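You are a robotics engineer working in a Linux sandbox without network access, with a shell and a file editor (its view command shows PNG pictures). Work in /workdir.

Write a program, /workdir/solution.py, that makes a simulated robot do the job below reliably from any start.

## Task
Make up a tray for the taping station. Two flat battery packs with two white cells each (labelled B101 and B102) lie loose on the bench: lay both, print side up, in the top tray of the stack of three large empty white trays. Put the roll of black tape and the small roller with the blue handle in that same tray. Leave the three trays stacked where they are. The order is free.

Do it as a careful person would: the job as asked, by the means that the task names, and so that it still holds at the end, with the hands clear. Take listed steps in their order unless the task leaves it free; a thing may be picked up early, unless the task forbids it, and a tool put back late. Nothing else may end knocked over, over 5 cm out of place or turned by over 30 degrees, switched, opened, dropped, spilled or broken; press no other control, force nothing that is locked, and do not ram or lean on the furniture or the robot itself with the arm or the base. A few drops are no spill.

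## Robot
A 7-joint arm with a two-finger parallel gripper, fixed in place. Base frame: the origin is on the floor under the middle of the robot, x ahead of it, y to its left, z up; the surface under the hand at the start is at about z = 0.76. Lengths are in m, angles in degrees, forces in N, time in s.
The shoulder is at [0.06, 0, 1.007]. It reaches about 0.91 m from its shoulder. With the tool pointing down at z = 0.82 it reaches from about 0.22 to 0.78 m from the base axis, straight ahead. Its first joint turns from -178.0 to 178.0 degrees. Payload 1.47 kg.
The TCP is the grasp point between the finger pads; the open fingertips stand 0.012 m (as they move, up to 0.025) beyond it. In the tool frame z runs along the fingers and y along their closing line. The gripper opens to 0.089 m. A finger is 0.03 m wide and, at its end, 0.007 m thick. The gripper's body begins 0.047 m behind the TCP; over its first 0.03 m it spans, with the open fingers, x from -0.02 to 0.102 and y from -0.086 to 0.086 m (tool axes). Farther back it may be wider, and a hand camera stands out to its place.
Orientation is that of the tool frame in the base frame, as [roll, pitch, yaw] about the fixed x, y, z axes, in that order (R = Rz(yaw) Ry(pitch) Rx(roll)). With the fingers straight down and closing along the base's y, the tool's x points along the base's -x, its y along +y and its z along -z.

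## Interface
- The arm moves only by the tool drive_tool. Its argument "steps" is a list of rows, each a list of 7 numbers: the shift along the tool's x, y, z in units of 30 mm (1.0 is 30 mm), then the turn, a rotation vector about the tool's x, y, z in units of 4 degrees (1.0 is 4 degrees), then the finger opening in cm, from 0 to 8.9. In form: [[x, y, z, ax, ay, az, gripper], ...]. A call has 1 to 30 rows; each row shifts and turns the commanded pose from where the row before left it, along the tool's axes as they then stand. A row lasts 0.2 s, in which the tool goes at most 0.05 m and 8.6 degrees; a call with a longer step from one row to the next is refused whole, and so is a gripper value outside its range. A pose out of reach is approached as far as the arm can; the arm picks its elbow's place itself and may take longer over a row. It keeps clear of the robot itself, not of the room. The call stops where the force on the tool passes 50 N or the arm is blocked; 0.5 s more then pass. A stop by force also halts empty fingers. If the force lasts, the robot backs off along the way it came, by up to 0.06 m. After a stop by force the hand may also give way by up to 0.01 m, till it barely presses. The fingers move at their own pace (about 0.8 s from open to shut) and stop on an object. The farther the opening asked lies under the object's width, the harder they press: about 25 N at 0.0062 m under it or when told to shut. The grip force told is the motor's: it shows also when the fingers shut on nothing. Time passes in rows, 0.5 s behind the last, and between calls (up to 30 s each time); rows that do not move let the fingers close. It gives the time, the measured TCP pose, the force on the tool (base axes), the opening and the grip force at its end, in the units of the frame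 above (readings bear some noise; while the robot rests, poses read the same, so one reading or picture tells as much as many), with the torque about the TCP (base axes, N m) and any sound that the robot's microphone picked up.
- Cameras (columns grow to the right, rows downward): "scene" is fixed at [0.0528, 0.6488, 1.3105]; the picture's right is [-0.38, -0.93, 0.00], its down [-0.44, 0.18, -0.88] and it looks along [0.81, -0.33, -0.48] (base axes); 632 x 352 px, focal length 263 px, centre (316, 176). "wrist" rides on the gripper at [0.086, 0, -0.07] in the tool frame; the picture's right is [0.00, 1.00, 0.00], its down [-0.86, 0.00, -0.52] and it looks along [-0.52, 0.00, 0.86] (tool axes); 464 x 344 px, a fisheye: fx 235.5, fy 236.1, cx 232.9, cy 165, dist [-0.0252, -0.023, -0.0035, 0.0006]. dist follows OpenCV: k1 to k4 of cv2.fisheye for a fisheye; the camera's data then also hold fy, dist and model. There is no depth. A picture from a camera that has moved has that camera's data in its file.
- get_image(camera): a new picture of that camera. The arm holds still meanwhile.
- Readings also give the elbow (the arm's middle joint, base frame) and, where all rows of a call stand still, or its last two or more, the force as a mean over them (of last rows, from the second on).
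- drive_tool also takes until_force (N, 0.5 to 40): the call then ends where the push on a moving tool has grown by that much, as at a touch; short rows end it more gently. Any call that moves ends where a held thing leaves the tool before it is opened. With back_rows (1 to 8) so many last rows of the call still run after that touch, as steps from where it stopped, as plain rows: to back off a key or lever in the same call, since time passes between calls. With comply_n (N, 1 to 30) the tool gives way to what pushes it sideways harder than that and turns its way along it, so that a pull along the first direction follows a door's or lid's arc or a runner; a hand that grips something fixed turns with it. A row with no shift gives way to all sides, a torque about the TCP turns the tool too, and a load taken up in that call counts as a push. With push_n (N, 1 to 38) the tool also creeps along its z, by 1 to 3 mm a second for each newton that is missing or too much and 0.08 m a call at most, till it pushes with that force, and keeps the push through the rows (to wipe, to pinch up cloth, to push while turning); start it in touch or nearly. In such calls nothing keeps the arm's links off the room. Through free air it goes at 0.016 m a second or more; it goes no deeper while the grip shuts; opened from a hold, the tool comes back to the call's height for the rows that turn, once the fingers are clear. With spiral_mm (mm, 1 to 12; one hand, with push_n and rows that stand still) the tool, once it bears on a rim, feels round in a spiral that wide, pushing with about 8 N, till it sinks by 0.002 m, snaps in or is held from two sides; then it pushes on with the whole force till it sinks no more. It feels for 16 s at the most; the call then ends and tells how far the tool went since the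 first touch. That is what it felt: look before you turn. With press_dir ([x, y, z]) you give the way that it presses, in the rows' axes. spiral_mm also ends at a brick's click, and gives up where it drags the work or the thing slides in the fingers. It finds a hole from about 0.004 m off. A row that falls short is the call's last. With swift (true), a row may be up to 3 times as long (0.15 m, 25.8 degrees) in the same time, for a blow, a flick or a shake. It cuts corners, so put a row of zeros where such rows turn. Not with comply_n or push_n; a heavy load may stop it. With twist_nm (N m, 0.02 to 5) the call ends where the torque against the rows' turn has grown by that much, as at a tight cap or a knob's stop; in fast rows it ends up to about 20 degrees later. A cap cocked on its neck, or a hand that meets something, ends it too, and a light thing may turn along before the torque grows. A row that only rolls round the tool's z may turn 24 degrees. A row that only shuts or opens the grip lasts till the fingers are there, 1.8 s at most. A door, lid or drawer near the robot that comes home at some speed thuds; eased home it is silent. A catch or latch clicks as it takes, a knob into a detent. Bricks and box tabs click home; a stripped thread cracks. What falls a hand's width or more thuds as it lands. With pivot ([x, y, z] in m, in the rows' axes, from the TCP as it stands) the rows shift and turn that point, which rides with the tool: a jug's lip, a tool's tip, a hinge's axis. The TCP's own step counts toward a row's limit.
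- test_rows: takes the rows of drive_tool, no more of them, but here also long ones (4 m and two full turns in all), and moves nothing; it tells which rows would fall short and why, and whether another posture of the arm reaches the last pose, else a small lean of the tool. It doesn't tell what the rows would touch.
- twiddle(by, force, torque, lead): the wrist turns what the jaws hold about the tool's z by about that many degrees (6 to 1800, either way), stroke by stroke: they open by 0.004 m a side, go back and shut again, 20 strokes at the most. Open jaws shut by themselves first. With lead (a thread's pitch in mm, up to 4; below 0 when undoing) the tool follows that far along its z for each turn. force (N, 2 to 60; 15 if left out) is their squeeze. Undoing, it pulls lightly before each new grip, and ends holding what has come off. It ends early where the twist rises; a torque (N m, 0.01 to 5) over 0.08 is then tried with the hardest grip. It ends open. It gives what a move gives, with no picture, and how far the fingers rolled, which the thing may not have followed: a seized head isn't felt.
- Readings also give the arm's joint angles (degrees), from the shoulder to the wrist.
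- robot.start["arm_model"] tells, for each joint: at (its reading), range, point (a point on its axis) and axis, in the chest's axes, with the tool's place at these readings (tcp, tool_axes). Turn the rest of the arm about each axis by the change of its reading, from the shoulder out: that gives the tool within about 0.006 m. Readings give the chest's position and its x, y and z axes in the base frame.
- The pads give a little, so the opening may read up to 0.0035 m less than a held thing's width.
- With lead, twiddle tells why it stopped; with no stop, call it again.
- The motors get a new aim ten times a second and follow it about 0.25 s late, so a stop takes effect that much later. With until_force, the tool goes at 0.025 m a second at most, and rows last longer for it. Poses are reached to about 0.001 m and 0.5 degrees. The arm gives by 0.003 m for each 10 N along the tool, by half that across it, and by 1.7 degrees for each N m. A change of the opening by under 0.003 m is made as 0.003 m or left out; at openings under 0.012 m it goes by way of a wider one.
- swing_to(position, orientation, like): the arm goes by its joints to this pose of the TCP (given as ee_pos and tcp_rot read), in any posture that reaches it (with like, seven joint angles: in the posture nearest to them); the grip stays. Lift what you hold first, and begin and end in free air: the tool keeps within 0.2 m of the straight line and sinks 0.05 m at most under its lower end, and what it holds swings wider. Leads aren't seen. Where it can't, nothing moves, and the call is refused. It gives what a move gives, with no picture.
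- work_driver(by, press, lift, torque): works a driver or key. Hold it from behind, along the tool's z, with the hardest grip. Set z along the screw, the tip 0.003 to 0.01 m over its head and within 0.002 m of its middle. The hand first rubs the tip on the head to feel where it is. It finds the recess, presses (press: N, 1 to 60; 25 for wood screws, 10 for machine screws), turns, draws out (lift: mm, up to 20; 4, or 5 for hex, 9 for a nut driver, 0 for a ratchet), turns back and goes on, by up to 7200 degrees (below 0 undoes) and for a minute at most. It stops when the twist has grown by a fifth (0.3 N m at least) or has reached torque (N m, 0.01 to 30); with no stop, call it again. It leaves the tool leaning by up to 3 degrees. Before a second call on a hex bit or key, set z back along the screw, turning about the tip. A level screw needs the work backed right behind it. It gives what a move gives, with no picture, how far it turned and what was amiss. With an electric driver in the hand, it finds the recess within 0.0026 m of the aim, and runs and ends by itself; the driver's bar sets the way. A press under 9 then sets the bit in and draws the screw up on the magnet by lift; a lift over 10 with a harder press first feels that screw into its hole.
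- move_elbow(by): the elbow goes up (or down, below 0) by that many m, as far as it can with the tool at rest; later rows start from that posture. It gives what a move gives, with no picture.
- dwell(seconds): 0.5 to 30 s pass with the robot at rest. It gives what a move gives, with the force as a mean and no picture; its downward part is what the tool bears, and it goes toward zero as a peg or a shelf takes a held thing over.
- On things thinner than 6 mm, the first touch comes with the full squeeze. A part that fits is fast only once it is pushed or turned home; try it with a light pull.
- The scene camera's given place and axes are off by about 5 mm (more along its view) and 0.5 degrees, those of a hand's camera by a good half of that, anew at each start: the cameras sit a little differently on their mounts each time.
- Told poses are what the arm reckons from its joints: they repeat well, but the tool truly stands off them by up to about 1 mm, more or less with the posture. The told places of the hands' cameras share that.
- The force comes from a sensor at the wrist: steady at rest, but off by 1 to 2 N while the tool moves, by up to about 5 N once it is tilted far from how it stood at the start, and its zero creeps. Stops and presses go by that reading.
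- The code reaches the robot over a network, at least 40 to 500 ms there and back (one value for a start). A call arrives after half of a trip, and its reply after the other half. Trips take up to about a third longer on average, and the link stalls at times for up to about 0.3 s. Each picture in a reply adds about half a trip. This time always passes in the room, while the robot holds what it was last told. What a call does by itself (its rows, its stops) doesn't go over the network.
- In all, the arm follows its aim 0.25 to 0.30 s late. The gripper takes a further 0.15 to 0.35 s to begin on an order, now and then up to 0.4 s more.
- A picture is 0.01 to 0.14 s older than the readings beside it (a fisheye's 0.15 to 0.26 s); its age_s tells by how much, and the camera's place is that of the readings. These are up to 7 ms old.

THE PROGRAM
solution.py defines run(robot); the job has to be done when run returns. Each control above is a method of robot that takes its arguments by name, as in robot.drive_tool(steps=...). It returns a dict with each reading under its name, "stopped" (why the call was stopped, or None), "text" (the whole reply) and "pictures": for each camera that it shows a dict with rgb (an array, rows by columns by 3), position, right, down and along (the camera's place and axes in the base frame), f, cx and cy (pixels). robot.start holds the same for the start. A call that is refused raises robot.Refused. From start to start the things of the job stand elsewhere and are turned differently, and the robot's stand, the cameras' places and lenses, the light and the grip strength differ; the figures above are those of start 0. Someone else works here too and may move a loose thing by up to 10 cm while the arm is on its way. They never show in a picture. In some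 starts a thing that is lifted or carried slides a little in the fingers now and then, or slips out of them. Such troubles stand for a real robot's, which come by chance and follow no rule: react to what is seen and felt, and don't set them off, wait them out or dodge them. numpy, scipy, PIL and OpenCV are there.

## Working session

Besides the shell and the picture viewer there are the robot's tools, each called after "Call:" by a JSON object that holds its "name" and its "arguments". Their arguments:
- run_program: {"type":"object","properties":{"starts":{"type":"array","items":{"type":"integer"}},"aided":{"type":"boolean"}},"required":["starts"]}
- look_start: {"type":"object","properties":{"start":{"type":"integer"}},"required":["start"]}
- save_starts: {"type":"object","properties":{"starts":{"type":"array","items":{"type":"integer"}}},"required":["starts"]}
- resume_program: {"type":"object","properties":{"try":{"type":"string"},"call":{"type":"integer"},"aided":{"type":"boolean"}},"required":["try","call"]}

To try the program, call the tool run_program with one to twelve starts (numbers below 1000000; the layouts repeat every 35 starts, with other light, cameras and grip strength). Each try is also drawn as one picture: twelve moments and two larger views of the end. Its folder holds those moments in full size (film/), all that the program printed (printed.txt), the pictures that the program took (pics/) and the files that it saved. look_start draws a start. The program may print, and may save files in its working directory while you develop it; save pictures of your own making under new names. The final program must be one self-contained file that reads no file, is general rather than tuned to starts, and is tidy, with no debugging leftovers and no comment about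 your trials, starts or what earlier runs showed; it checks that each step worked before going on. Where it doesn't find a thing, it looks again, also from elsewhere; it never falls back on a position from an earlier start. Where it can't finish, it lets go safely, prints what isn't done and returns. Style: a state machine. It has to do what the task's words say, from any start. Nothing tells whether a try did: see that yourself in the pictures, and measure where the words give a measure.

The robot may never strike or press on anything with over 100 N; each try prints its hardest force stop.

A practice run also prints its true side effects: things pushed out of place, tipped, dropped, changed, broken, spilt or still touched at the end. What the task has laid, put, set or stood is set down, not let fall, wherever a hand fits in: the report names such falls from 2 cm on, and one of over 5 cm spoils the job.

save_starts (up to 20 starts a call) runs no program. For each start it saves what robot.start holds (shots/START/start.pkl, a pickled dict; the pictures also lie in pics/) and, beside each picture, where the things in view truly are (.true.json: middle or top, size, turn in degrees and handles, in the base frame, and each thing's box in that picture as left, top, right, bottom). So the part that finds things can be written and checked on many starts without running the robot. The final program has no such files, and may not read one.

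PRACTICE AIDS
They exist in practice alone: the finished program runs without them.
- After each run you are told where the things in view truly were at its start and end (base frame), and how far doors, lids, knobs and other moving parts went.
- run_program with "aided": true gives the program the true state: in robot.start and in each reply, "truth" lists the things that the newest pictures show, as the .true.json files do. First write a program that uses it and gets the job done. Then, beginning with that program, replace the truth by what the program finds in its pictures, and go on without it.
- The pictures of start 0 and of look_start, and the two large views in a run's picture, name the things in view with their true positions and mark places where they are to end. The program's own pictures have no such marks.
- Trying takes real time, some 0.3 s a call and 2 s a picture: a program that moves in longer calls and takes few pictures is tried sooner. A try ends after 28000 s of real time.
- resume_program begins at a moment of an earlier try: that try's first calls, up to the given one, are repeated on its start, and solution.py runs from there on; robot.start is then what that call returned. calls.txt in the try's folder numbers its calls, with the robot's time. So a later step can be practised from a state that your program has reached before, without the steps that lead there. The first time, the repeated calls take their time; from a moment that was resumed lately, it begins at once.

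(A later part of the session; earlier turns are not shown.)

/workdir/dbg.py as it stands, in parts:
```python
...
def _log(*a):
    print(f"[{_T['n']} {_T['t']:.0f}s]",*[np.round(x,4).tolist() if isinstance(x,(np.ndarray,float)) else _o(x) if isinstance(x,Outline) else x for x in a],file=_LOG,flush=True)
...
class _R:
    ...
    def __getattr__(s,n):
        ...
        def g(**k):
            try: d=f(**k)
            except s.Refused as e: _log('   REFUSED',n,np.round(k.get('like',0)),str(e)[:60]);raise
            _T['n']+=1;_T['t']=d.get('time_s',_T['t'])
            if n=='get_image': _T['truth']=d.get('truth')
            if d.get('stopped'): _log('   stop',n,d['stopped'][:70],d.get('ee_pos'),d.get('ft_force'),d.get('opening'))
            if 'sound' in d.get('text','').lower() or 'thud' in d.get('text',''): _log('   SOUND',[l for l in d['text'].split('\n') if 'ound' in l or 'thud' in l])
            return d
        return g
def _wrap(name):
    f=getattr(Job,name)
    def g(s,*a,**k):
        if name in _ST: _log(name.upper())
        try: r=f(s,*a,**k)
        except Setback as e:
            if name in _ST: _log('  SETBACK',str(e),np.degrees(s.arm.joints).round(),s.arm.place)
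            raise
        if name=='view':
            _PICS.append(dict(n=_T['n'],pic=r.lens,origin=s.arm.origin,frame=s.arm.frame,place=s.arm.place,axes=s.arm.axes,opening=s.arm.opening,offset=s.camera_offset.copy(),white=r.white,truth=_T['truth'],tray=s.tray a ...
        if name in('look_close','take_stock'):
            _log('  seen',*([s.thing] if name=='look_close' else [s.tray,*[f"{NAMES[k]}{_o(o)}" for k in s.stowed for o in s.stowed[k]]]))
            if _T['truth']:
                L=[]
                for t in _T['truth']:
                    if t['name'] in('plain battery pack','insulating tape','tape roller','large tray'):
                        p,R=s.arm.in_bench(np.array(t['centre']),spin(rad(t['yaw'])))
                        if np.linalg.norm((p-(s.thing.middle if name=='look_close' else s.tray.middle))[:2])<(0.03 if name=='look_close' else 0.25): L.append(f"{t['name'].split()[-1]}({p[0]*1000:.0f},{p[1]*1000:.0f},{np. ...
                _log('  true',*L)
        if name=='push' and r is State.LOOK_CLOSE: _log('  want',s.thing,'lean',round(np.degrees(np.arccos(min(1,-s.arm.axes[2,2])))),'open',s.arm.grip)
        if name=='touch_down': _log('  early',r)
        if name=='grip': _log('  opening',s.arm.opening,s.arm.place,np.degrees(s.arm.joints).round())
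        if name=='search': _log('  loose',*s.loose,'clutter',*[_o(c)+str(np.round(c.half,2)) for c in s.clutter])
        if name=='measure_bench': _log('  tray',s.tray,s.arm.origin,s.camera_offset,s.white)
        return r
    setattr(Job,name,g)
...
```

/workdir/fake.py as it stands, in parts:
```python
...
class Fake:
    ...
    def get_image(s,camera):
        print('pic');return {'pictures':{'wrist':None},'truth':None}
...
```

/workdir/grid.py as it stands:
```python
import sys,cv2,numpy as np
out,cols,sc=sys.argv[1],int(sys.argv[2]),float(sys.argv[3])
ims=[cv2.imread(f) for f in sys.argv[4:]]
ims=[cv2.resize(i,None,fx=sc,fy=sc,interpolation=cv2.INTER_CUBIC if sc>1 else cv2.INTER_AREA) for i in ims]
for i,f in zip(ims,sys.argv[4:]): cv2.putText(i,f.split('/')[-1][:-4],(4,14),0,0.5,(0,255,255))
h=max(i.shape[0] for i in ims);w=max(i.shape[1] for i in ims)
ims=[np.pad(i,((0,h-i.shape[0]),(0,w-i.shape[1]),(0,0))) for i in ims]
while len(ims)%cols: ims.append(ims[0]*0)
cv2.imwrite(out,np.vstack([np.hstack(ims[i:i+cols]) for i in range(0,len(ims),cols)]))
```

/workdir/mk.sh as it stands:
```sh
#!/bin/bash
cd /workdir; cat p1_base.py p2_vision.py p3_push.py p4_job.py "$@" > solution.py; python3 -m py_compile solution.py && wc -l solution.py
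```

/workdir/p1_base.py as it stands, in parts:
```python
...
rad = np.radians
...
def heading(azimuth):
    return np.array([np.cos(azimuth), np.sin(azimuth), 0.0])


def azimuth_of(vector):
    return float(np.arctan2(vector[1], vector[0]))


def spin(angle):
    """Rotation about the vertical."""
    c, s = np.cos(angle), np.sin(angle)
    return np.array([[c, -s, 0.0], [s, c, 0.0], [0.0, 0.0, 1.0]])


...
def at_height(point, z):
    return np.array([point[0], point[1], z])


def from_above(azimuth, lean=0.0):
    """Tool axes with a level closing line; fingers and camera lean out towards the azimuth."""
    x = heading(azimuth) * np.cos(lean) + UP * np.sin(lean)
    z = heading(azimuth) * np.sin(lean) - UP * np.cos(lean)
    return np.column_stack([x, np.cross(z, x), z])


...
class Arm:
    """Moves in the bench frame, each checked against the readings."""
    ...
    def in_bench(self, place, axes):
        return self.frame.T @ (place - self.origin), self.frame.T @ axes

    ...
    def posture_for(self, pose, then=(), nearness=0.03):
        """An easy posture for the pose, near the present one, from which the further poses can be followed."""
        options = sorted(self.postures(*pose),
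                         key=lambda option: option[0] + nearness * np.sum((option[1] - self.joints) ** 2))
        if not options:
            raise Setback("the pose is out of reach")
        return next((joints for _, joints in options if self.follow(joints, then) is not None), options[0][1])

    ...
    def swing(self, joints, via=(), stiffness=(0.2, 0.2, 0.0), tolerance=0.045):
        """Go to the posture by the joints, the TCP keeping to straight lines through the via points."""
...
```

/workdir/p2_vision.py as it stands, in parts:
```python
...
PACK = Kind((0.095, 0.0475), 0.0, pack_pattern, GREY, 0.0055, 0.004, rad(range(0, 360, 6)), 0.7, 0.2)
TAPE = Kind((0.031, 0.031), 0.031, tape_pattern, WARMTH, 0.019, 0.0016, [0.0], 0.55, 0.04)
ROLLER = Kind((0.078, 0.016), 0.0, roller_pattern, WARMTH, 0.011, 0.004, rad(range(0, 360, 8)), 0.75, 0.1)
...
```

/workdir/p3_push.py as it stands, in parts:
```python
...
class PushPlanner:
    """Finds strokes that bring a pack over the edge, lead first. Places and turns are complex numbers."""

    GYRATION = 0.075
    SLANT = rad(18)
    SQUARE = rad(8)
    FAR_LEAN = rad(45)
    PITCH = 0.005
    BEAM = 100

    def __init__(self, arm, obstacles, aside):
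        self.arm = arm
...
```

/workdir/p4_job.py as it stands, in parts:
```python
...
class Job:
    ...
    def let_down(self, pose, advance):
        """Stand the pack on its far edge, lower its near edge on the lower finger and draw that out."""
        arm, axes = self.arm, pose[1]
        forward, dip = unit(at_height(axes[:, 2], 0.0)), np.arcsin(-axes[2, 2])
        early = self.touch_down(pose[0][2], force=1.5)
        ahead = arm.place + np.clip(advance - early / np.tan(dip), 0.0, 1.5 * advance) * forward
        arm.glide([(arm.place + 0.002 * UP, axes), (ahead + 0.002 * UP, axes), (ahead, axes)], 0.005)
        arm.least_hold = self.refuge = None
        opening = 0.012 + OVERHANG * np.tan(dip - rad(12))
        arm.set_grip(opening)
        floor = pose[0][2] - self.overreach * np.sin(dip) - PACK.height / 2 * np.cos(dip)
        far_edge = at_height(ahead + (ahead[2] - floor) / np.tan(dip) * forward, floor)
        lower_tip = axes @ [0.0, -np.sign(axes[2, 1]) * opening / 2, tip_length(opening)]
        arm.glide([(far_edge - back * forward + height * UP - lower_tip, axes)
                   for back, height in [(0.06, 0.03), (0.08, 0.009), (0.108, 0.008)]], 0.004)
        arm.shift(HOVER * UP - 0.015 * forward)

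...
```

```bash
cd /workdir && cut -c1-190 runs/014_start0/log.txt | grep -v "stop drive_tool the push"
```

```text
[0 0s] FIND_TRAY
[3 5s] MEASURE_BENCH
[7 11s]   tray (0,262,-0d) [0.4018, -0.0949, 0.76] [0.0006, 0.0003, -0.0011] [204.3125, 206.0332, 212.1641]
[7 11s] SEARCH
[9 15s]   loose (296,201,80d) (447,178,-13d) clutter (434,353,90d)[0.07 0.12]
[9 15s] LOOK_CLOSE
[11 18s]   seen (296,201,78d)
[11 18s]   true roller(296,201,78d z9 t0)
[11 18s] PICK_UP
[16 32s]   opening 0.0178 [0.2948, 0.1934, 0.0272] [-36.0, 50.0, 0.0, 74.0, -0.0, 57.0, -24.0]
[16 32s] SET_DOWN
[19 40s]    stop drive_tool stopped in row 8: the force on the tool changed by as much as was aske [0.561, -0.1941, 0.8159] [0.3, -0.3, 0.9] 0.0175
[19 40s]   early -0.0003
[22 46s] TAKE_STOCK
[25 50s]   seen (-0,262,-0d) roller(99,167,88d)
[25 50s]   true tray(1,263,-0d z34 t0) roller(99,167,90d z38 t0)
[25 50s] SEARCH
[27 53s]   loose (447,177,-13d) clutter (435,353,90d)[0.07 0.12]
[27 53s] LOOK_CLOSE
[29 56s]   seen (448,178,-13d)
[29 56s]   true pack(448,179,-13d z3 t0)
[29 56s] PUSH
[34 69s]    stop drive_tool stopped in row 9: the force on the tool changed by as much as was aske [0.6317, -0.5908, 0.7882] [0.4, -1.6, 5.2] 0.0
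[34 69s]   early 0.0003
[37 82s]   want (413,90,-66d) lean 45 open 0.0
[37 82s] LOOK_CLOSE
[40 87s]   seen (407,71,-48d)
[40 87s]   true pack(408,72,-47d z3 t0)
[40 87s] PUSH
[45 101s]    stop drive_tool stopped in row 8: the force on the tool changed by as much as was aske [0.4842, -0.4043, 0.7845] [-0.2, -0.2, -0.3] 0.0
[45 101s]   early -0.0
[47 110s]   want (446,90,-81d) lean 0 open 0.0
[47 110s] LOOK_CLOSE
[50 116s]   seen (452,90,-76d)
[50 116s]   true pack(453,91,-76d z3 t0)
[50 116s] PUSH
[55 128s]    stop drive_tool stopped in row 7: the force on the tool changed by as much as was aske [0.4668, -0.614, 0.788] [0.4, -1.9, 5.0] 0.0
[55 128s]   early 0.0001
[58 141s]   want (357,80,-129d) lean 45 open 0.0
[58 141s] LOOK_CLOSE
[61 146s]   seen (341,77,-113d)
[61 146s]   true pack(341,77,-113d z3 t0)
[61 146s] PUSH
[66 158s]    stop drive_tool stopped in row 7: the force on the tool changed by as much as was aske [0.4175, -0.4816, 0.7846] [0.0, -0.2, 0.4] 0.0
[66 158s]   early 0.0001
[68 166s]   want (287,117,-140d) lean 0 open 0.0
[68 166s] LOOK_CLOSE
[71 171s]   seen (284,120,-137d)
[71 171s]   true pack(284,119,-137d z3 t0)
[71 171s] PUSH
[76 184s]    stop drive_tool stopped in row 7: the force on the tool changed by as much as was aske [0.6204, -0.3884, 0.7845] [-0.6, 0.3, 0.7] 0.0
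[76 184s]   early -0.0
[79 196s]   want (304,67,179d) lean 0 open 0.0
[79 196s] LOOK_CLOSE
[82 201s]   seen (307,56,-174d)
[82 201s]   true pack(307,55,-174d z3 t0)
[82 201s] PUSH
[87 213s]    stop drive_tool stopped in row 7: the force on the tool changed by as much as was aske [0.5336, -0.4018, 0.7813] [-0.1, -0.1, 0.5] 0.0598
[87 213s]   early -0.0
[89 218s]   want (307,19,-180d) lean 0 open 0.06
[89 218s] LOOK_CLOSE
[92 223s]   seen (306,19,180d)
[92 223s]   true pack(306,18,180d z3 t0)
[92 223s] PUSH
[92 223s] TAKE_AT_EDGE
[101 242s]    stop drive_tool stopped in row 7: the force on the tool changed by as much as was aske [0.3751, -0.4006, 0.7628] [-1.7, -0.2, 7.6] 0.0301
[103 246s]   opening 0.0056 [0.3057, -0.0292, 0.0028] [-85.0, 49.0, 5.0, 121.0, 97.0, 85.0, -80.0]
[104 249s] LAY_DOWN
[110 261s]    stop drive_tool stopped in row 6: the force on the tool changed by as much as was aske [0.7568, -0.0719, 0.8614] [-0.3, -0.4, 3.6] 0.0056
[110 261s]   early 0.0029
[114 273s] TAKE_STOCK
[117 278s]   seen (0,263,-0d) roller(99,168,88d) battery pack(-24,397,180d)
[117 278s]   true tray(1,264,-0d z34 t0) pack(-23,399,180d z32 t0) roller(99,168,90d z38 t0)
[117 278s] SEARCH
[122 287s]   loose (-288,194,-0d) (-437,146,91d) clutter (-279,348,90d)[0.04 0.04] (-815,133,6d)[0.15 0.11]
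[122 287s] LOOK_CLOSE
[124 290s]   seen (-287,195,1d)
[124 290s]   true tape(-287,196,73d z9 t0)
[124 290s] PICK_UP
[128 301s]   opening 0.0616 [-0.2869, 0.1952, 0.0227] [20.0, 33.0, 0.0, 104.0, -0.0, 43.0, 0.0]
[128 301s] SET_DOWN
[129 303s]    stop drive_tool stopped in row 5: the held thing left the tool; the commanded pose is  [0.6378, 0.1031, 0.8525] [0.3, -0.3, -0.4] 0.008
[129 303s]   SETBACK it slipped out of the fingers [13.0, 29.0, -3.0, 97.0, 2.0, 54.0, -3.0] [-0.1976, 0.2362, 0.0925]
[129 303s] RECOVER
[131 306s] TAKE_STOCK
[134 312s]   seen (-1,262,-0d) roller(99,168,88d) battery pack(-24,397,180d)
[134 312s]   true tray(1,264,-0d z34 t0) pack(-23,399,180d z32 t0) tape(-243,216,66d z9 t0) roller(99,168,90d z38 t0)
[134 312s] SEARCH
[136 316s]   loose (-244,214,-1d) (-437,146,91d) clutter (-280,348,90d)[0.04 0.04] (-817,132,6d)[0.15 0.11]
[136 316s] LOOK_CLOSE
[138 318s]   seen (-243,215,-0d)
[138 318s]   true tape(-243,216,66d z9 t0)
[138 318s] PICK_UP
[142 329s]   opening 0.0612 [-0.2426, 0.2149, 0.0227] [15.0, 34.0, -0.0, 103.0, 0.0, 44.0, 0.0]
[142 329s] SET_DOWN
[145 338s]    stop drive_tool stopped in row 7: the force on the tool changed by as much as was aske [0.7099, -0.0523, 0.8119] [-0.3, 0.2, 0.1] 0.0612
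[145 338s]   early 0.0002
[148 343s] TAKE_STOCK
[151 349s]   seen (0,262,-0d) roller(99,168,88d) roll of tape(-42,307,1d) battery pack(-24,397,180d)
[151 349s]   true tray(1,264,-0d z34 t0) pack(-23,399,180d z32 t0) tape(-42,308,52d z38 t0) roller(99,168,90d z38 t0)
[151 349s] SEARCH
[153 353s]   loose (-437,146,91d) clutter (-281,348,90d)[0.04 0.05] (-817,134,4d)[0.15 0.11]
[153 353s] LOOK_CLOSE
[155 356s]   seen (-438,146,92d)
[155 356s]   true pack(-439,147,92d z3 t0)
[155 356s] PUSH
[160 369s]    stop drive_tool stopped in row 7: the force on the tool changed by as much as was aske [0.5902, 0.2785, 0.7845] [-0.3, -0.6, 0.3] 0.0
[160 369s]   early -0.0
[163 380s]   want (-521,115,129d) lean 0 open 0.0
[163 380s] LOOK_CLOSE
[166 386s]   seen (-524,114,127d)
[166 386s]   true pack(-525,114,127d z3 t0)
[166 386s] PUSH
[171 398s]    stop drive_tool stopped in row 8: the force on the tool changed by as much as was aske [0.4174, 0.4375, 0.7844] [-0.5, -0.3, 0.3] 0.0
[171 398s]   early -0.0001
[174 411s]   want (-483,154,177d) lean 0 open 0.0
[174 411s] LOOK_CLOSE
[177 416s]   seen (-497,170,167d)
[177 416s]   true pack(-497,170,167d z3 t0)
[177 416s] PUSH
[182 429s]    stop drive_tool stopped in row 7: the force on the tool changed by as much as was aske [0.5909, 0.5082, 0.7882] [-1.6, 1.3, 2.1] 0.0
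[182 429s]   early 0.0003
[184 437s]   want (-441,148,-175d) lean 45 open 0.0
[184 437s] LOOK_CLOSE
[187 442s]   seen (-444,169,-173d)
[187 442s]   true pack(-444,169,-172d z3 t0)
[187 442s] PUSH
[192 455s]    stop drive_tool stopped in row 7: the force on the tool changed by as much as was aske [0.635, 0.3576, 0.7846] [-0.9, -0.2, 0.4] 0.0
[192 455s]   early 0.0001
[194 459s]   want (-442,154,-173d) lean 0 open 0.0
[194 459s] LOOK_CLOSE
[197 465s]   seen (-442,153,-173d)
[197 465s]   true pack(-442,153,-173d z3 t0)
[197 465s] PUSH
[202 477s]    stop drive_tool stopped in row 7: the force on the tool changed by as much as was aske [0.6287, 0.3478, 0.7815] [0.2, 0.2, -0.1] 0.0598
[202 477s]   early 0.0002
[205 488s]   want (-442,19,-180d) lean 0 open 0.06
[205 488s] LOOK_CLOSE
[208 492s]   seen (-443,19,180d)
[208 492s]   true pack(-444,18,180d z3 t0)
[208 492s] PUSH
[208 492s] TAKE_AT_EDGE
[217 512s]    stop drive_tool stopped in row 7: the force on the tool changed by as much as was aske [0.375, 0.3489, 0.7626] [-1.9, -0.1, 7.1] 0.0301
[219 516s]   opening 0.0056 [-0.4438, -0.0282, 0.0028] [84.0, 46.0, -5.0, 130.0, -99.0, 86.0, 86.0]
[220 520s] LAY_DOWN
[226 533s]    stop drive_tool stopped in row 8: the force on the tool changed by as much as was aske [0.5706, -0.0715, 0.8668] [-0.6, -0.2, 2.2] 0.0056
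[226 533s]   early 0.0089
[230 544s] TAKE_STOCK
[234 551s]   seen (-1,263,-0d) roller(99,168,88d) roll of tape(-42,307,-0d) battery pack(-24,397,180d) battery pack(-22,213,180d)
[234 551s]   true pack(-22,212,180d z32 t0) tray(1,265,-0d z34 t0) pack(-23,399,180d z32 t0) tape(-42,308,52d z38 t0) roller(99,168,90d z38 t0)
[234 551s] PARK
```

View /workdir/runs/014_start0/film.png

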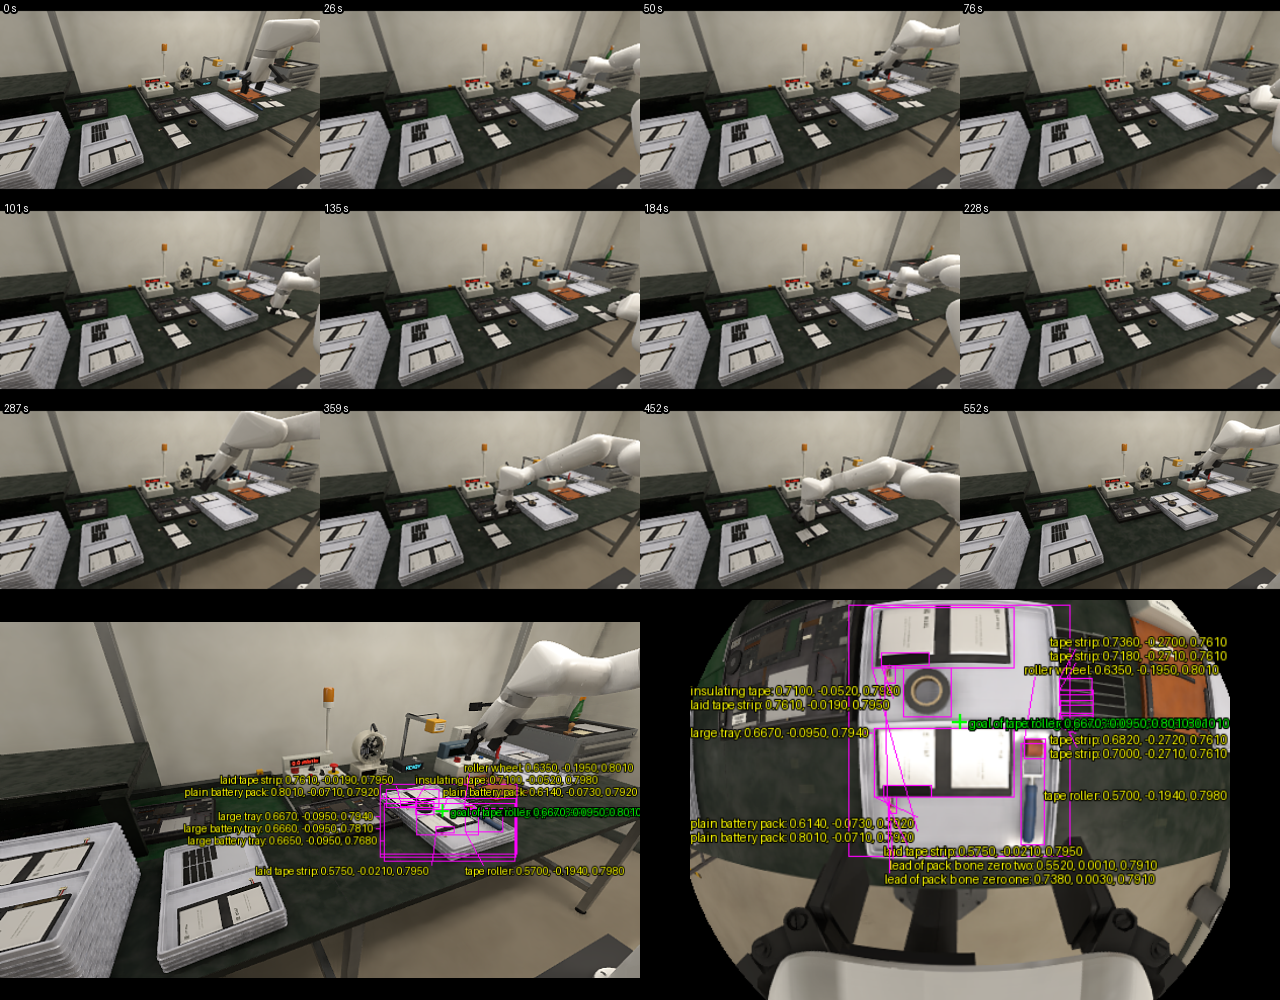

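```bash
cd /workdir && python3 - <<'E'
s=open('dbg.py').read()
s=s.replace('''        if name in _ST: _log(name.upper())
''','''        if name in _ST and name not in('look_close','push'): _log(name.upper())
        if name in('let_down','release','lay_down'): _inhand(s,name)
''')
s=s.replace('''def _wrap(name):''','''def _inhand(s,tag):
    if not _T['truth']: return
    T=s.robot.get_image(camera='wrist')['truth'];n={PACK:'plain battery pack',TAPE:'insulating tape',ROLLER:'tape roller'}[s.kind]
    for t in T:
        p,R=s.arm.in_bench(np.array(t['centre']),spin(rad(t['yaw']))) if t['name']==n else (np.ones(3)*9,0)
        if np.linalg.norm(p-s.arm.place)<0.12: _log('  inhand',tag,((p-s.arm.place)@s.arm.axes*1000).round(),'at',(p*1000).round(),round(np.degrees(azimuth_of(R[:,0]))),'tilt',t['tilt'],np.degrees(s.arm.joints).round())
_ps=PushPlanner._poses
def _poses(s,place,facing,contact,length):
    _log('  stroke',int(contact),int(length));return _ps(s,place,facing,contact,length)
PushPlanner._poses=_poses
def _wrap(name):''')
s=s.replace("if d.get('stopped'): _log","if d.get('stopped') and 'as much as' not in d['stopped']: _log")
open('dbg.py','w').write(s)
s=open('p4_job.py').read()
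s=s.replace("[(0.06, 0.03), (0.08, 0.009), (0.108, 0.008)]","[(0.068, 0.03), (0.086, 0.01), (0.11, 0.008)]")
open('p4_job.py','w').write(s)
E
sed -i 's/GYRATION = 0.075/GYRATION = 0.085/' p3_push.py; ./mk.sh dbg.py
```

```text
1300 solution.py
```

Call:
{"name": "run_program", "arguments": {"starts": [25,29,19,14], "aided": true}}

```text
start 25: the program ran to its end; ended at 378 s after 204 calls; force stops 0; side effects: none; picture: runs/015_start25/film.png
truly, at the start (base frame, m): plain battery pack middle [0.402, 0.545, 0.763], turned -56.0 degrees; large tray middle [0.515, 0.105, 0.794], turned -90.0 degrees; plain battery pack middle [0.383, -0.478, 0.763], turned 23.0 degrees; insulating tape middle [0.45, 0.343, 0.769], turned -2.0 degrees; tape roller middle [0.458, -0.302, 0.769], turned 59.0 degrees; large battery tray middle [0.515, 0.105, 0.781], turned -90.0 degrees; large battery tray middle [0.515, 0.105, 0.768], turned -90.0 degrees; tape strip middle [0.532, -0.072, 0.761], turned -89.0 degrees; tape strip middle [0.55, -0.071, 0.761], turned -89.0 degrees; tape strip middle [0.568, -0.071, 0.761], turned -89.0 degrees; tape strip middle [0.586, -0.07, 0.761], turned -89.0 degrees; tape strip middle [0.604, -0.07, 0.761], turned -89.0 degrees; tape strip middle [0.622, -0.069, 0.761], turned -89.0 degrees; tape strip middle [0.64, -0.069, 0.761], turned -89.0 degrees; tape strip middle [0.534, -0.142, 0.761], turned -89.0 degrees; tape sheet middle [0.605, -0.105, 0.76], turned -89.0 degrees
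truly, at the end (base frame, m): plain battery pack middle [0.463, 0.128, 0.792], turned 90.0 degrees; large tray middle [0.516, 0.105, 0.794], turned -90.0 degrees; plain battery pack middle [0.646, 0.126, 0.792], turned 90.0 degrees; insulating tape middle [0.557, 0.028, 0.798], turned -44.0 degrees; tape roller middle [0.418, 0.005, 0.798], turned 180.0 degrees; laid tape strip middle [0.424, 0.18, 0.795], turned 90.0 degrees; lead of pack b one zero two middle [0.4, 0.202, 0.791], turned to -1.2 degrees (shut 0.0, open 90.0); roller wheel middle [0.353, 0.006, 0.802], turned to -0.9 degrees (shut 0.0, open 360.0); large battery tray middle [0.515, 0.105, 0.781], turned -90.0 degrees; large battery tray middle [0.515, 0.105, 0.768], turned -90.0 degrees; lead of pack b one zero one middle [0.584, 0.201, 0.791], turned to -1.2 degrees (shut 0.0, open 90.0); laid tape strip middle [0.607, 0.178, 0.795], turned 90.0 degrees; tape strip middle [0.532, -0.072, 0.761], turned -89.0 degrees; tape strip middle [0.55, -0.071, 0.761], turned -89.0 degrees; tape strip middle [0.568, -0.071, 0.761], turned -89.0 degrees; tape strip middle [0.586, -0.07, 0.761], turned -89.0 degrees
truly, parts that move: roller wheel turns from 0 (shut) to 360 (open) degrees: 0 at the start, -2.1 to 0.2 on the way, -0.9 at the end; lead of pack b one zero one turns from 0 (shut) to 90 (open) degrees: -0.9 at the start, -2.6 to -0.9 on the way, -1.2 at the end; right margin of the tape sheet turns from 0 (shut) to 90 (open) degrees: -0 at the start, -0 to -0 on the way, -0 at the end; probe clamp lever turns from -3 (shut) to 80 (open) degrees: 80 at the start, 80 to 80 on the way, 80 at the end; bench scale tare button slides from 0 (shut) to 2 (open) mm: -0 at the start, -0 to -0 on the way,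 -0 at the end; tester power switch turns from 0 (shut) to 90 (open) degrees: 0 at the start, 0 to 0 on the way, 0 at the end; lead of pack b one zero two turns from 0 (shut) to 90 (open) degrees: -0.9 at the start, -2.6 to -0.8 on the way, -1.2 at the end; lead of pack b one zero seven turns from 0 (shut) to 90 (open) degrees: -0.4 at the start, -0.4 to -0.4 on the way, -0.4 at the end
The tray is made up.

start 29: the program ran to its end; ended at 90 s after 106 calls; force stops 0; side effects: none; picture: runs/015_start29/film.png
truly, at the start (base frame, m): plain battery pack middle [0.049, 0.627, 0.763], turned 143.0 degrees; large tray middle [0.431, 0.368, 0.794], turned -45.0 degrees; plain battery pack middle [0.54, 0.092, 0.763], turned 51.0 degrees; insulating tape middle [0.128, 0.397, 0.769], turned -65.0 degrees; tape roller middle [0.739, 0.045, 0.769], turned 147.0 degrees; laid tape strip middle [0.542, 0.157, 0.766], turned 51.0 degrees; roller wheel middle [0.684, 0.08, 0.772], turned to -0.0 degrees (shut 0.0, open 360.0); lead of pack b one zero one middle [0.538, 0.189, 0.762], turned to -0.9 degrees (shut 0.0, open 90.0); tape strip middle [0.619, 0.207, 0.761], turned -43.0 degrees; tape strip middle [0.632, 0.22, 0.761], turned -43.0 degrees; tape strip middle [0.568, 0.255, 0.761], turned -43.0 degrees; tape strip middle [0.644, 0.233, 0.761], turned -43.0 degrees; tape strip middle [0.581, 0.268, 0.761], turned -43.0 degrees; tape strip middle [0.657, 0.246, 0.761], turned -43.0 degrees; tape strip middle [0.593, 0.281, 0.761], turned -43.0 degrees; tape strip middle [0.669, 0.259, 0.761], turned -43.0 degrees
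truly, at the end (base frame, m): plain battery pack middle [0.049, 0.627, 0.763], turned 143.0 degrees; large tray middle [0.431, 0.368, 0.794], turned -45.0 degrees; plain battery pack middle [0.54, 0.092, 0.763], turned 51.0 degrees; insulating tape middle [0.128, 0.397, 0.769], turned -65.0 degrees; tape roller middle [0.739, 0.045, 0.769], turned 147.0 degrees
truly, parts that move: roller wheel turns from 0 (shut) to 360 (open) degrees: -0 at the start, -0 to -0 on the way, -0 at the end; lead of pack b one zero one turns from 0 (shut) to 90 (open) degrees: -0.9 at the start, -0.9 to -0.9 on the way, -0.9 at the end
: it found no way there; nothing moved
FIND_TRAY: a move was refused: it found no way there; nothing moved
FIND_TRAY: a move was refused: it found no way there; nothing moved
FIND_TRAY: a move was refused: it found no way there; nothing moved
FIND_TRAY: a move was refused: it found no way there; nothing moved
FIND_TRAY: a move was refused: it found no way there; nothing moved
FIND_TRAY: a move was refused: it found no way there; nothing moved
FIND_TRAY: a move was refused: it found no way there; nothing moved
FIND_TRAY: a move was refused: it found no way there; nothing moved
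FIND_TRAY: a move was refused: it found no way there; nothing moved
FIND_TRAY: a move was refused: it found no way there; nothing moved
FIND_TRAY: a move was refused: it found no way there; nothing moved
FIND_TRAY: a move was refused: it found no way there; nothing moved
FIND_TRAY: a move was refused: it found no way there; nothing moved
FIND_TRAY: a move was refused: it found no way there; nothing moved
FIND_TRAY: a move was refused: it found no way there; nothing moved
FIND_TRAY: a move was refused: it found no way there; nothing moved
FIND_TRAY: a move was refused: it found no way there; nothing moved
FIND_TRAY: a move was refused: it found no way there; nothing moved
FIND_TRAY: a move was refused: it found no way there; nothing moved
FIND_TRAY: a move was refused: it found no way there; nothing moved
FIND_TRAY: a move was refused: it found no way there; nothing moved
FIND_TRAY: a move was refused: it found no way there; nothing moved
FIND_TRAY: a move was refused: it found no way there; nothing moved
FIND_TRAY: a move was refused: it found no way there; nothing moved
FIND_TRAY: a move was refused: it found no way there; nothing moved
FIND_TRAY: a move was refused: it found no way there; nothing moved
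FIND_TRAY: a move was refused: it found no way there; nothing moved
FIND_TRAY: a move was refused: it found no way there; nothing moved
FIND_TRAY: a move was refused: it found no way there; nothing moved
FIND_TRAY: a move was refused: it found no way there; nothing moved
FIND_TRAY: a move was refused: it found no way there; nothing moved
FIND_TRAY: a move was refused: it found no way there; nothing moved
FIND_TRAY: a move was refused: it found no way there; nothing moved
FIND_TRAY: a move was refused: it found no way there; nothing moved
FIND_TRAY: a move was refused: it found no way there; nothing moved
Not done, missing from the tray: 1 x roller, 1 x roll of tape, 2 x battery pack.

start 19: the program ran to its end; ended at 548 s after 286 calls; force stops 0; side effects: none; picture: runs/015_start19/film.png
truly, at the start (base frame, m): plain battery pack middle [0.53, 0.16, 0.763], turned -90.0 degrees; large tray middle [0.715, -0.145, 0.794], turned -90.0 degrees; plain battery pack middle [0.548, -0.608, 0.763], turned 70.0 degrees; insulating tape middle [0.664, 0.153, 0.769], turned 72.0 degrees; tape roller middle [0.682, -0.571, 0.769], turned -99.0 degrees; laid tape strip middle [0.57, 0.108, 0.766], turned -90.0 degrees; lead of pack b one zero two middle [0.593, 0.086, 0.762], turned to -0.9 degrees (shut 0.0, open 90.0); large battery tray middle [0.715, -0.145, 0.781], turned -90.0 degrees; large battery tray middle [0.715, -0.145, 0.768], turned -90.0 degrees; carrier pad middle [0.842, 0.178, 0.771], turned -90.0 degrees; laptop base middle [0.842, 0.178, 0.788], turned -90.0 degrees
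truly, at the end (base frame, m): plain battery pack middle [0.664, -0.121, 0.792], turned 90.0 degrees; large tray middle [0.716, -0.145, 0.794], turned -90.0 degrees; plain battery pack middle [0.85, -0.12, 0.792], turned 90.0 degrees; insulating tape middle [0.761, -0.1, 0.798], turned 58.0 degrees; tape roller middle [0.62, -0.245, 0.798], turned -1.0 degrees; laid tape strip middle [0.624, -0.069, 0.795], turned 90.0 degrees; roller wheel middle [0.685, -0.245, 0.801], turned to -4.5 degrees (shut 0.0, open 360.0); lead of pack b one zero two middle [0.601, -0.047, 0.791], turned to -0.3 degrees (shut 0.0, open 90.0); large battery tray middle [0.715, -0.145, 0.781], turned -90.0 degrees; large battery tray middle [0.715, -0.145, 0.768], turned -90.0 degrees; lead of pack b one zero one middle [0.788, -0.046, 0.791], turned to -1.1 degrees (shut 0.0, open 90.0); laid tape strip middle [0.811, -0.068, 0.795], turned 90.0 degrees; tape strip middle [0.732, -0.322, 0.761], turned -89.0 degrees; tape strip middle [0.75, -0.321, 0.761], turned -89.0 degrees; tape strip middle [0.768, -0.321, 0.761], turned -89.0 degrees; tape strip middle [0.786, -0.32, 0.761], turned -89.0 degrees
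truly, parts that move: lead of pack b one zero two turns from 0 (shut) to 90 (open) degrees: -0.9 at the start, -3.1 to 7.9 on the way, -0.3 at the end; lead of pack b one zero one turns from 0 (shut) to 90 (open) degrees: -0.9 at the start, -1.5 to 2.4 on the way, -1.1 at the end; roller wheel turns from 0 (shut) to 360 (open) degrees: 0 at the start, -4.8 to 0 on the way, -4.5 at the end; right margin of the tape sheet turns from 0 (shut) to 90 (open) degrees: -0 at the start, -0 to -0 on the way, -0 at the end; probe clamp lever turns from -3 (shut) to 80 (open) degrees: 80 at the start, 80 to 80 on the way, 80 at the end; tester mode dial turns from 0 (shut) to 90 (open) degrees: 0 at the start, 0 to 0 on the way, 0 at the end; tester start button slides from 0 (shut) to 4 (open) mm: -0 at the start, -0 to -0 on the way, -0 at the end; lead of pack b one zero seven turns from 0 (shut) to 90 (open) degrees: -0.4 at the start, -0.4 to -0.4 on the way, -0.4 at the end
TAKE_AT_EDGE: it slipped out of the fingers
RECOVER: the hand did not get there (stopped in row 1: the held thing left the tool; the commanded pose is now the measured one)
PUSH: the push met resistance
LAY_DOWN: it slipped out of the fingers
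TAKE_STOCK: the swing was stopped (the held thing left the tool; the commanded pose is now the measured one)
The tray is made up.

start 14: the program ran to its end; ended at 397 s after 207 calls; force stops 0; side effects: none; picture: runs/015_start14/film.png
truly, at the start (base frame, m): plain battery pack middle [0.206, 0.655, 0.763], turned 65.0 degrees; large tray middle [0.643, 0.439, 0.794], turned -45.0 degrees; plain battery pack middle [0.874, -0.058, 0.763], turned 56.0 degrees; insulating tape middle [0.379, 0.588, 0.769], turned -172.0 degrees; tape roller middle [0.837, 0.132, 0.769], turned 130.0 degrees
truly, at the end (base frame, m): plain battery pack middle [0.589, 0.419, 0.792], turned 135.0 degrees; large tray middle [0.643, 0.439, 0.794], turned -45.0 degrees; plain battery pack middle [0.722, 0.549, 0.792], turned 134.0 degrees; insulating tape middle [0.644, 0.5, 0.798], turned 171.0 degrees; tape roller middle [0.644, 0.3, 0.798], turned -135.0 degrees; laid tape strip middle [0.525, 0.428, 0.795], turned 135.0 degrees; lead of pack b one zero two middle [0.492, 0.427, 0.791], turned to -0.6 degrees (shut 0.0, open 90.0); roller wheel middle [0.598, 0.254, 0.802], turned to -23.5 degrees (shut 0.0, open 360.0); large battery tray middle [0.643, 0.439, 0.781], turned -45.0 degrees; large battery tray middle [0.643, 0.439, 0.768], turned -45.0 degrees; lead of pack b one zero one middle [0.625, 0.558, 0.791], turned to -1.2 degrees (shut 0.0, open 90.0); laid tape strip middle [0.657, 0.558, 0.795], turned 134.0 degrees; tape strip middle [0.78, 0.326, 0.761], turned -43.0 degrees; tape strip middle [0.793, 0.339, 0.761], turned -43.0 degrees; tape strip middle [0.805, 0.352, 0.761], turned -43.0 degrees; tape strip middle [0.817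, 0.365, 0.761], turned -43.0 degrees
truly, parts that move: roller wheel turns from 0 (shut) to 360 (open) degrees: -0 at the start, -23.9 to 0.8 on the way, -23.5 at the end; lead of pack b one zero one turns from 0 (shut) to 90 (open) degrees: -0.9 at the start, -2.3 to -0.8 on the way, -1.2 at the end; right margin of the tape sheet turns from 0 (shut) to 90 (open) degrees: -0 at the start, -0 to -0 on the way, -0 at the end; left margin of the tape sheet turns from 0 (shut) to 90 (open) degrees: -0 at the start, -0 to -0 on the way, -0 at the end; probe clamp lever turns from -3 (shut) to 80 (open) degrees: 80 at the start, 80 to 80 on the way, 80 at the end; lead of pack b one zero two turns from 0 (shut) to 90 (open) degrees: -0.9 at the start, -3 to -0.6 on the way, -0.6 at the end; lead of pack b one zero seven turns from 0 (shut) to 90 (open) degrees: -0.4 at the start, -0.4 to -0.4 on the way, -0.4 at the end; left margin of the part-used tape sheet turns from 0 (shut) to 90 (open) degrees: -0 at the start, -0 to -0 on the way, -0 at the end
SET_DOWN: it slipped out of the fingers
The tray is made up.
```

```bash
cd /workdir; head -12 runs/015_start29/log.txt | cut -c1-220; head -5 runs/015_start29/calls.txt; for s in 25 14; do echo == $s; grep -E -A1 "inhand|SETB|REFUS" runs/015_start$s/log.txt | grep -v "^--"| cut -c1-170; done; echo == 19; grep -vE "true|early -?0.000|SEARCH|TAKE_STOCK|loose" runs/015_start19/log.txt | cut -c1-200 | sed 's/\.0,/,/g'
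```

```text
[0 0s] FIND_TRAY
[2 4s] MEASURE_BENCH
[2 4s]   SETBACK the place is too far to look at [12.0, -44.0, -0.0, 143.0, -0.0, 41.0, 0.0] [0.3187, -0.5174, 0.38]
[2 4s] RECOVER
[2 4s] FIND_TRAY
[3 6s]    REFUSED swing_to [-61.0, -66.0, -1.0, 146.0, -1.0, 68.0, 0.0] it found no way there; nothing moved
[7 14s]    REFUSED swing_to [-83.0, -44.0, 0.0, 143.0, -0.0, 41.0, 0.0] it found no way there; nothing moved
[11 20s]    REFUSED swing_to [-88.0, -60.0, -0.0, 146.0, -3.0, 59.0, 4.0] it found no way there; nothing moved
[12 23s]    REFUSED swing_to [-43.0, -44.0, 0.0, 143.0, -0.0, 41.0, 0.0] it found no way there; nothing moved
[14 25s]    REFUSED swing_to [-71.0, -49.0, 13.0, 135.0, 16.0, 68.0, -28.0] it found no way there; nothing moved
[15 28s]    REFUSED swing_to [-25.0, -63.0, -5.0, 132.0, -18.0, 109.0, -21.0] it found no way there; nothing moved
[18 36s]    REFUSED swing_to [117.0, -54.0, 14.0, 133.0, 24.0, 87.0, -9.0] it found no way there; nothing moved
1 4.0 s swing_to
2 4.4 s get_image
3 6.3 s swing_to
4 8.7 s swing_to
5 12.4 s swing_to
== 25
[84 153s]   inhand lay_down [0.0, -0.0, 42.0] at [626.0, 126.0, 61.0] -180 tilt 45 [-76.0, 27.0, 3.0, 109.0, 62.0, 48.0, -28.0]
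[87 159s]    REFUSED swing_to [-4.0, -3.0, 24.0, 146.0, 88.0, -12.0, 18.0] it found no way there; nothing moved
[91 167s]   early 0.0003
[179 339s]    REFUSED swing_to [114.0, 27.0, -4.0, 120.0, -71.0, 100.0, 59.0] it found no way there; nothing moved
[188 351s]   opening 0.0056 [-0.3325, -0.03, 0.0028] [92.0, 53.0, 10.0, 112.0, -84.0, 100.0, 75.0]
[190 353s]   inhand lay_down [2.0, -0.0, 48.0] at [-335.0, 126.0, 61.0] -180 tilt 45 [59.0, 15.0, 11.0, 126.0, -71.0, 48.0, 34.0]
[195 364s]   early -0.0001
== 14
[18 31s]   SETBACK it slipped out of the fingers [26.0, 38.0, -14.0, 96.0, -62.0, 7.0, 80.0] [0.2405, 0.1735, 0.1004]
[18 31s] RECOVER
[111 216s]   inhand lay_down [-0.0, -1.0, 45.0] at [299.0, 126.0, 62.0] -180 tilt 45 [-35.0, 44.0, 47.0, 106.0, 18.0, 9.0, 22.0]
[117 228s]   early -0.0012
[181 351s]    REFUSED swing_to [129.0, 47.0, -12.0, 121.0, 78.0, -79.0, -101.0] it found no way there; nothing moved
[190 367s]   opening 0.0056 [-0.4679, -0.0288, 0.0028] [96.0, 50.0, 12.0, 121.0, -123.0, 92.0, 77.0]
[192 370s]   inhand lay_down [-1.0, 1.0, 51.0] at [-467.0, 130.0, 58.0] -180 tilt 45 [68.0, 32.0, 17.0, 105.0, -85.0, 33.0, 16.0]
[198 382s]   early 0.0032
== 19
[0 0s] FIND_TRAY
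[2 4s] MEASURE_BENCH
[8 11s]   tray (0,262,-0d) [0.4539, -0.1445, 0.76] [-0.0021, 0.0008, 0.0005] [230.7695, 233.9883, 245.7188]
[12 15s]   seen (429,229,-8d)
[12 15s] PICK_UP
[17 26s]   opening 0.016 [0.4125, 0.2282, 0.0287] [-30, 75, -17, 47, -51, 29, 89.0]
[17 26s] SET_DOWN
[20 34s]   early 0.0026
[28 47s]   seen (1,261,-0d) roller(100,168,88d)
[32 51s]   seen (465,95,159d)
[32 51s]   stroke 41 7
[37 61s]   early 0.0014
[40 70s]   want (387,137,-180d) lean 45 open 0.0
[43 74s]   seen (385,133,173d)
[48 84s]   early 0.0011
[50 92s]   want (385,21,-180d) lean 30 open 0.06
[53 96s]   seen (389,23,180d)
[53 96s] TAKE_AT_EDGE
[64 113s]   opening 0.0056 [0.3884, -0.0324, 0.0028] [-85, 63, 11, 90, 94, 77, -64.0]
[65 116s]    stop drive_tool stopped in row 9: the held thing left the tool; the commanded pose is  [0.5429, -0.5332, 0.86] [-0.2, -0.5, -0.1] 0.0
[65 116s]   SETBACK it slipped out of the fingers [-53, 43, -3, 84, 63, 43, -10.0] [0.389, 0.0875, 0.1]
[65 116s] RECOVER
[66 117s]    stop drive_tool stopped in row 1: the held thing left the tool; the commanded pose is  [0.5429, -0.5333, 0.8715] [-0.2, -0.6, 0.3] 0.0
[66 117s]   SETBACK the hand did not get there (stopped in row 1: the held thing left the tool; the commanded pose is now the measured one) [-53, 42, -3, 84, 62, 44, -9.0] [0.3891, 0.0875,
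[66 117s] RECOVER
[71 125s]   seen (-0,262,-0d) roller(100,167,88d)
[75 129s]   seen (389,114,180d)
[80 139s]   early 0.0013
[82 146s]   want (389,21,-180d) lean 30 open 0.06
[85 150s]   seen (391,23,-180d)
[85 150s] TAKE_AT_EDGE
[96 168s]   opening 0.0056 [0.3909, -0.0327, 0.0028] [-85, 63, 10, 89, 94, 78, -63.0]
[97 171s] LAY_DOWN
[98 171s]   inhand lay_down [-1, 0, 54.0] at [390, 125, 62.0] 180 tilt 45 [-53, 43, -4, 84, 64, 43, -10.0]
[111 196s]   seen (1,263,-0d) roller(100,168,88d) battery pack(-24,398,180d)
[118 207s]   seen (-298,212,1d)
[118 207s] PICK_UP
[122 214s]   opening 0.062 [-0.2981, 0.2116, 0.0259] [14, 34, 0, 106, 0, 24, -0.0]
[122 214s] SET_DOWN
[125 222s]   early 0.001
[131 232s]   seen (1,262,-0d) roller(100,168,87d) roll of tape(-44,309,-0d) battery pack(-24,398,180d)
[135 238s]   seen (-306,77,-0d)
[135 238s]   stroke 35 10
[143 261s]   want (-401,72,42d) lean 0 open 0.0
[146 265s]   seen (-391,58,25d)
[146 265s]   stroke 12 10
[154 288s]   want (-452,110,74d) lean 0 open 0.0
[157 292s]   seen (-456,105,73d)
[157 292s]   stroke 15 10
[162 302s]   early 0.001
[165 314s]   want (-376,115,121d) lean 0 open 0.0
[168 318s]   seen (-375,123,118d)
[168 318s]   stroke 12 8
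[176 339s]   want (-419,75,157d) lean 0 open 0.0
[179 343s]   seen (-416,71,155d)
[179 343s]   stroke 36 9
[187 364s]   want (-529,96,-180d) lean 0 open 0.0
[190 368s]   seen (-532,86,-180d)
[195 378s]   early 0.0012
[196 381s]   SETBACK the push met resistance [37, 48, -0, 76, 1, 55, 36.0] [-0.5321, 0.1351, 0.0226]
[196 381s] RECOVER
[201 389s]   seen (0,263,-0d) roller(100,169,88d) roll of tape(-44,309,1d) battery pack(-25,398,180d)
[205 394s]   seen (-532,70,180d)
[210 405s]   early 0.001
[212 410s]   want (-532,19,-180d) lean 0 open 0.06
[215 413s]   seen (-532,18,-180d)
[215 413s] TAKE_AT_EDGE
[226 431s]   opening 0.0056 [-0.5317, -0.0289, 0.0028] [78, 49, -5, 121, -105, 84, 81.0]
[227 434s] LAY_DOWN
[228 434s]   inhand lay_down [-4, -1, 62.0] at [-528, 136, 49.0] 180 tilt 46 [48, 25, -5, 113, -77, 28, 20.0]
[229 437s]   SETBACK it slipped out of the fingers [34, 2, -17, 136, -99, 12, 22.0] [-0.3205, 0.0934, 0.1428]
[229 437s] RECOVER
[230 438s]    stop swing_to the held thing left the tool; the commanded pose is now the measured o [0.5458, 0.1765, 0.9018] [-0.4, -0.2, -0.3] 0.0
[230 438s]   SETBACK the swing was stopped (the held thing left the tool; the commanded pose is now the measured one) [34, 2, -17, 136, -99, 12, 22.0] [-0.3207, 0.0931, 0.1418]
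[230 438s] RECOVER
[234 445s]   seen (-0,262,-0d) roller(100,169,88d) roll of tape(-44,309,-1d) battery pack(-25,398,180d)
[238 450s]   seen (-315,114,177d)
[238 450s]   stroke 39 10
[246 471s]   want (-465,121,177d) lean 0 open 0.0
[249 475s]   seen (-466,120,177d)
[254 486s]   early 0.001
[256 495s]   want (-466,19,-180d) lean 0 open 0.06
[259 499s]   seen (-466,18,-180d)
[259 499s] TAKE_AT_EDGE
[270 517s]   opening 0.0056 [-0.4666, -0.0291, 0.0028] [75, 45, -4, 132, -109, 86, 88.0]
[271 520s] LAY_DOWN
[272 520s]   inhand lay_down [-1, -0, 46.0] at [-465, 126, 61.0] 180 tilt 45 [48, 19, -12, 122, -86, 22, 25.0]
[278 532s]   early 0.001
[286 548s]   seen (1,262,-0d) roller(100,169,88d) roll of tape(-44,309,1d) battery pack(-23,212,-180d) battery pack(-24,398,180d)
[286 548s] PARK
```

```bash
cd /workdir && ls runs/015_start29/pics/*wrist.png | head -8; python3 grid.py v/a.png 4 1 $(ls runs/015_start29/pics/*wrist.png | head -6) shots/25/pics/000_wrist.png shots/6/pics/000_wrist.png
```

```text
runs/015_start29/pics/000_wrist.png
runs/015_start29/pics/002_wrist.png
runs/015_start29/pics/010_wrist.png
runs/015_start29/pics/013_wrist.png
runs/015_start29/pics/016_wrist.png
runs/015_start29/pics/022_wrist.png
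runs/015_start29/pics/044_wrist.png
```

View /workdir/v/a.png

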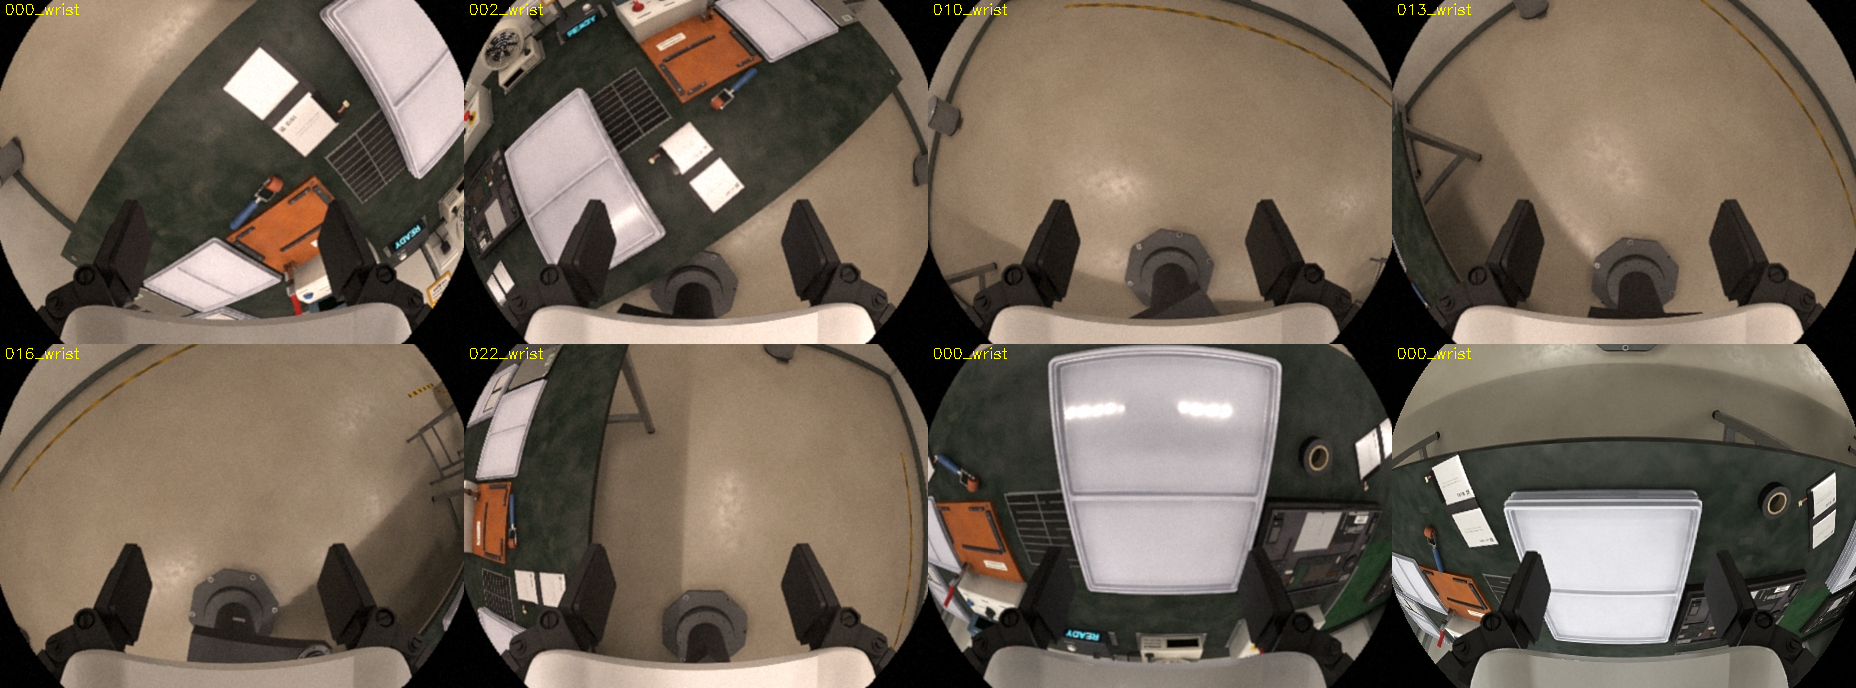

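```bash
cd /workdir && cat > e7.py <<'E'
def run(robot):
    a=Arm(robot)
    for az in(0,0.9,-0.9):
        p=at_height(a.shoulder,0.3)+0.5*heading(az)
        a.swing(a.posture_for((p,from_above(az,-0.9))))
        robot.get_image(camera='wrist')
E
cat p1_base.py e7.py > solution.py
```

```text
(no output)
```

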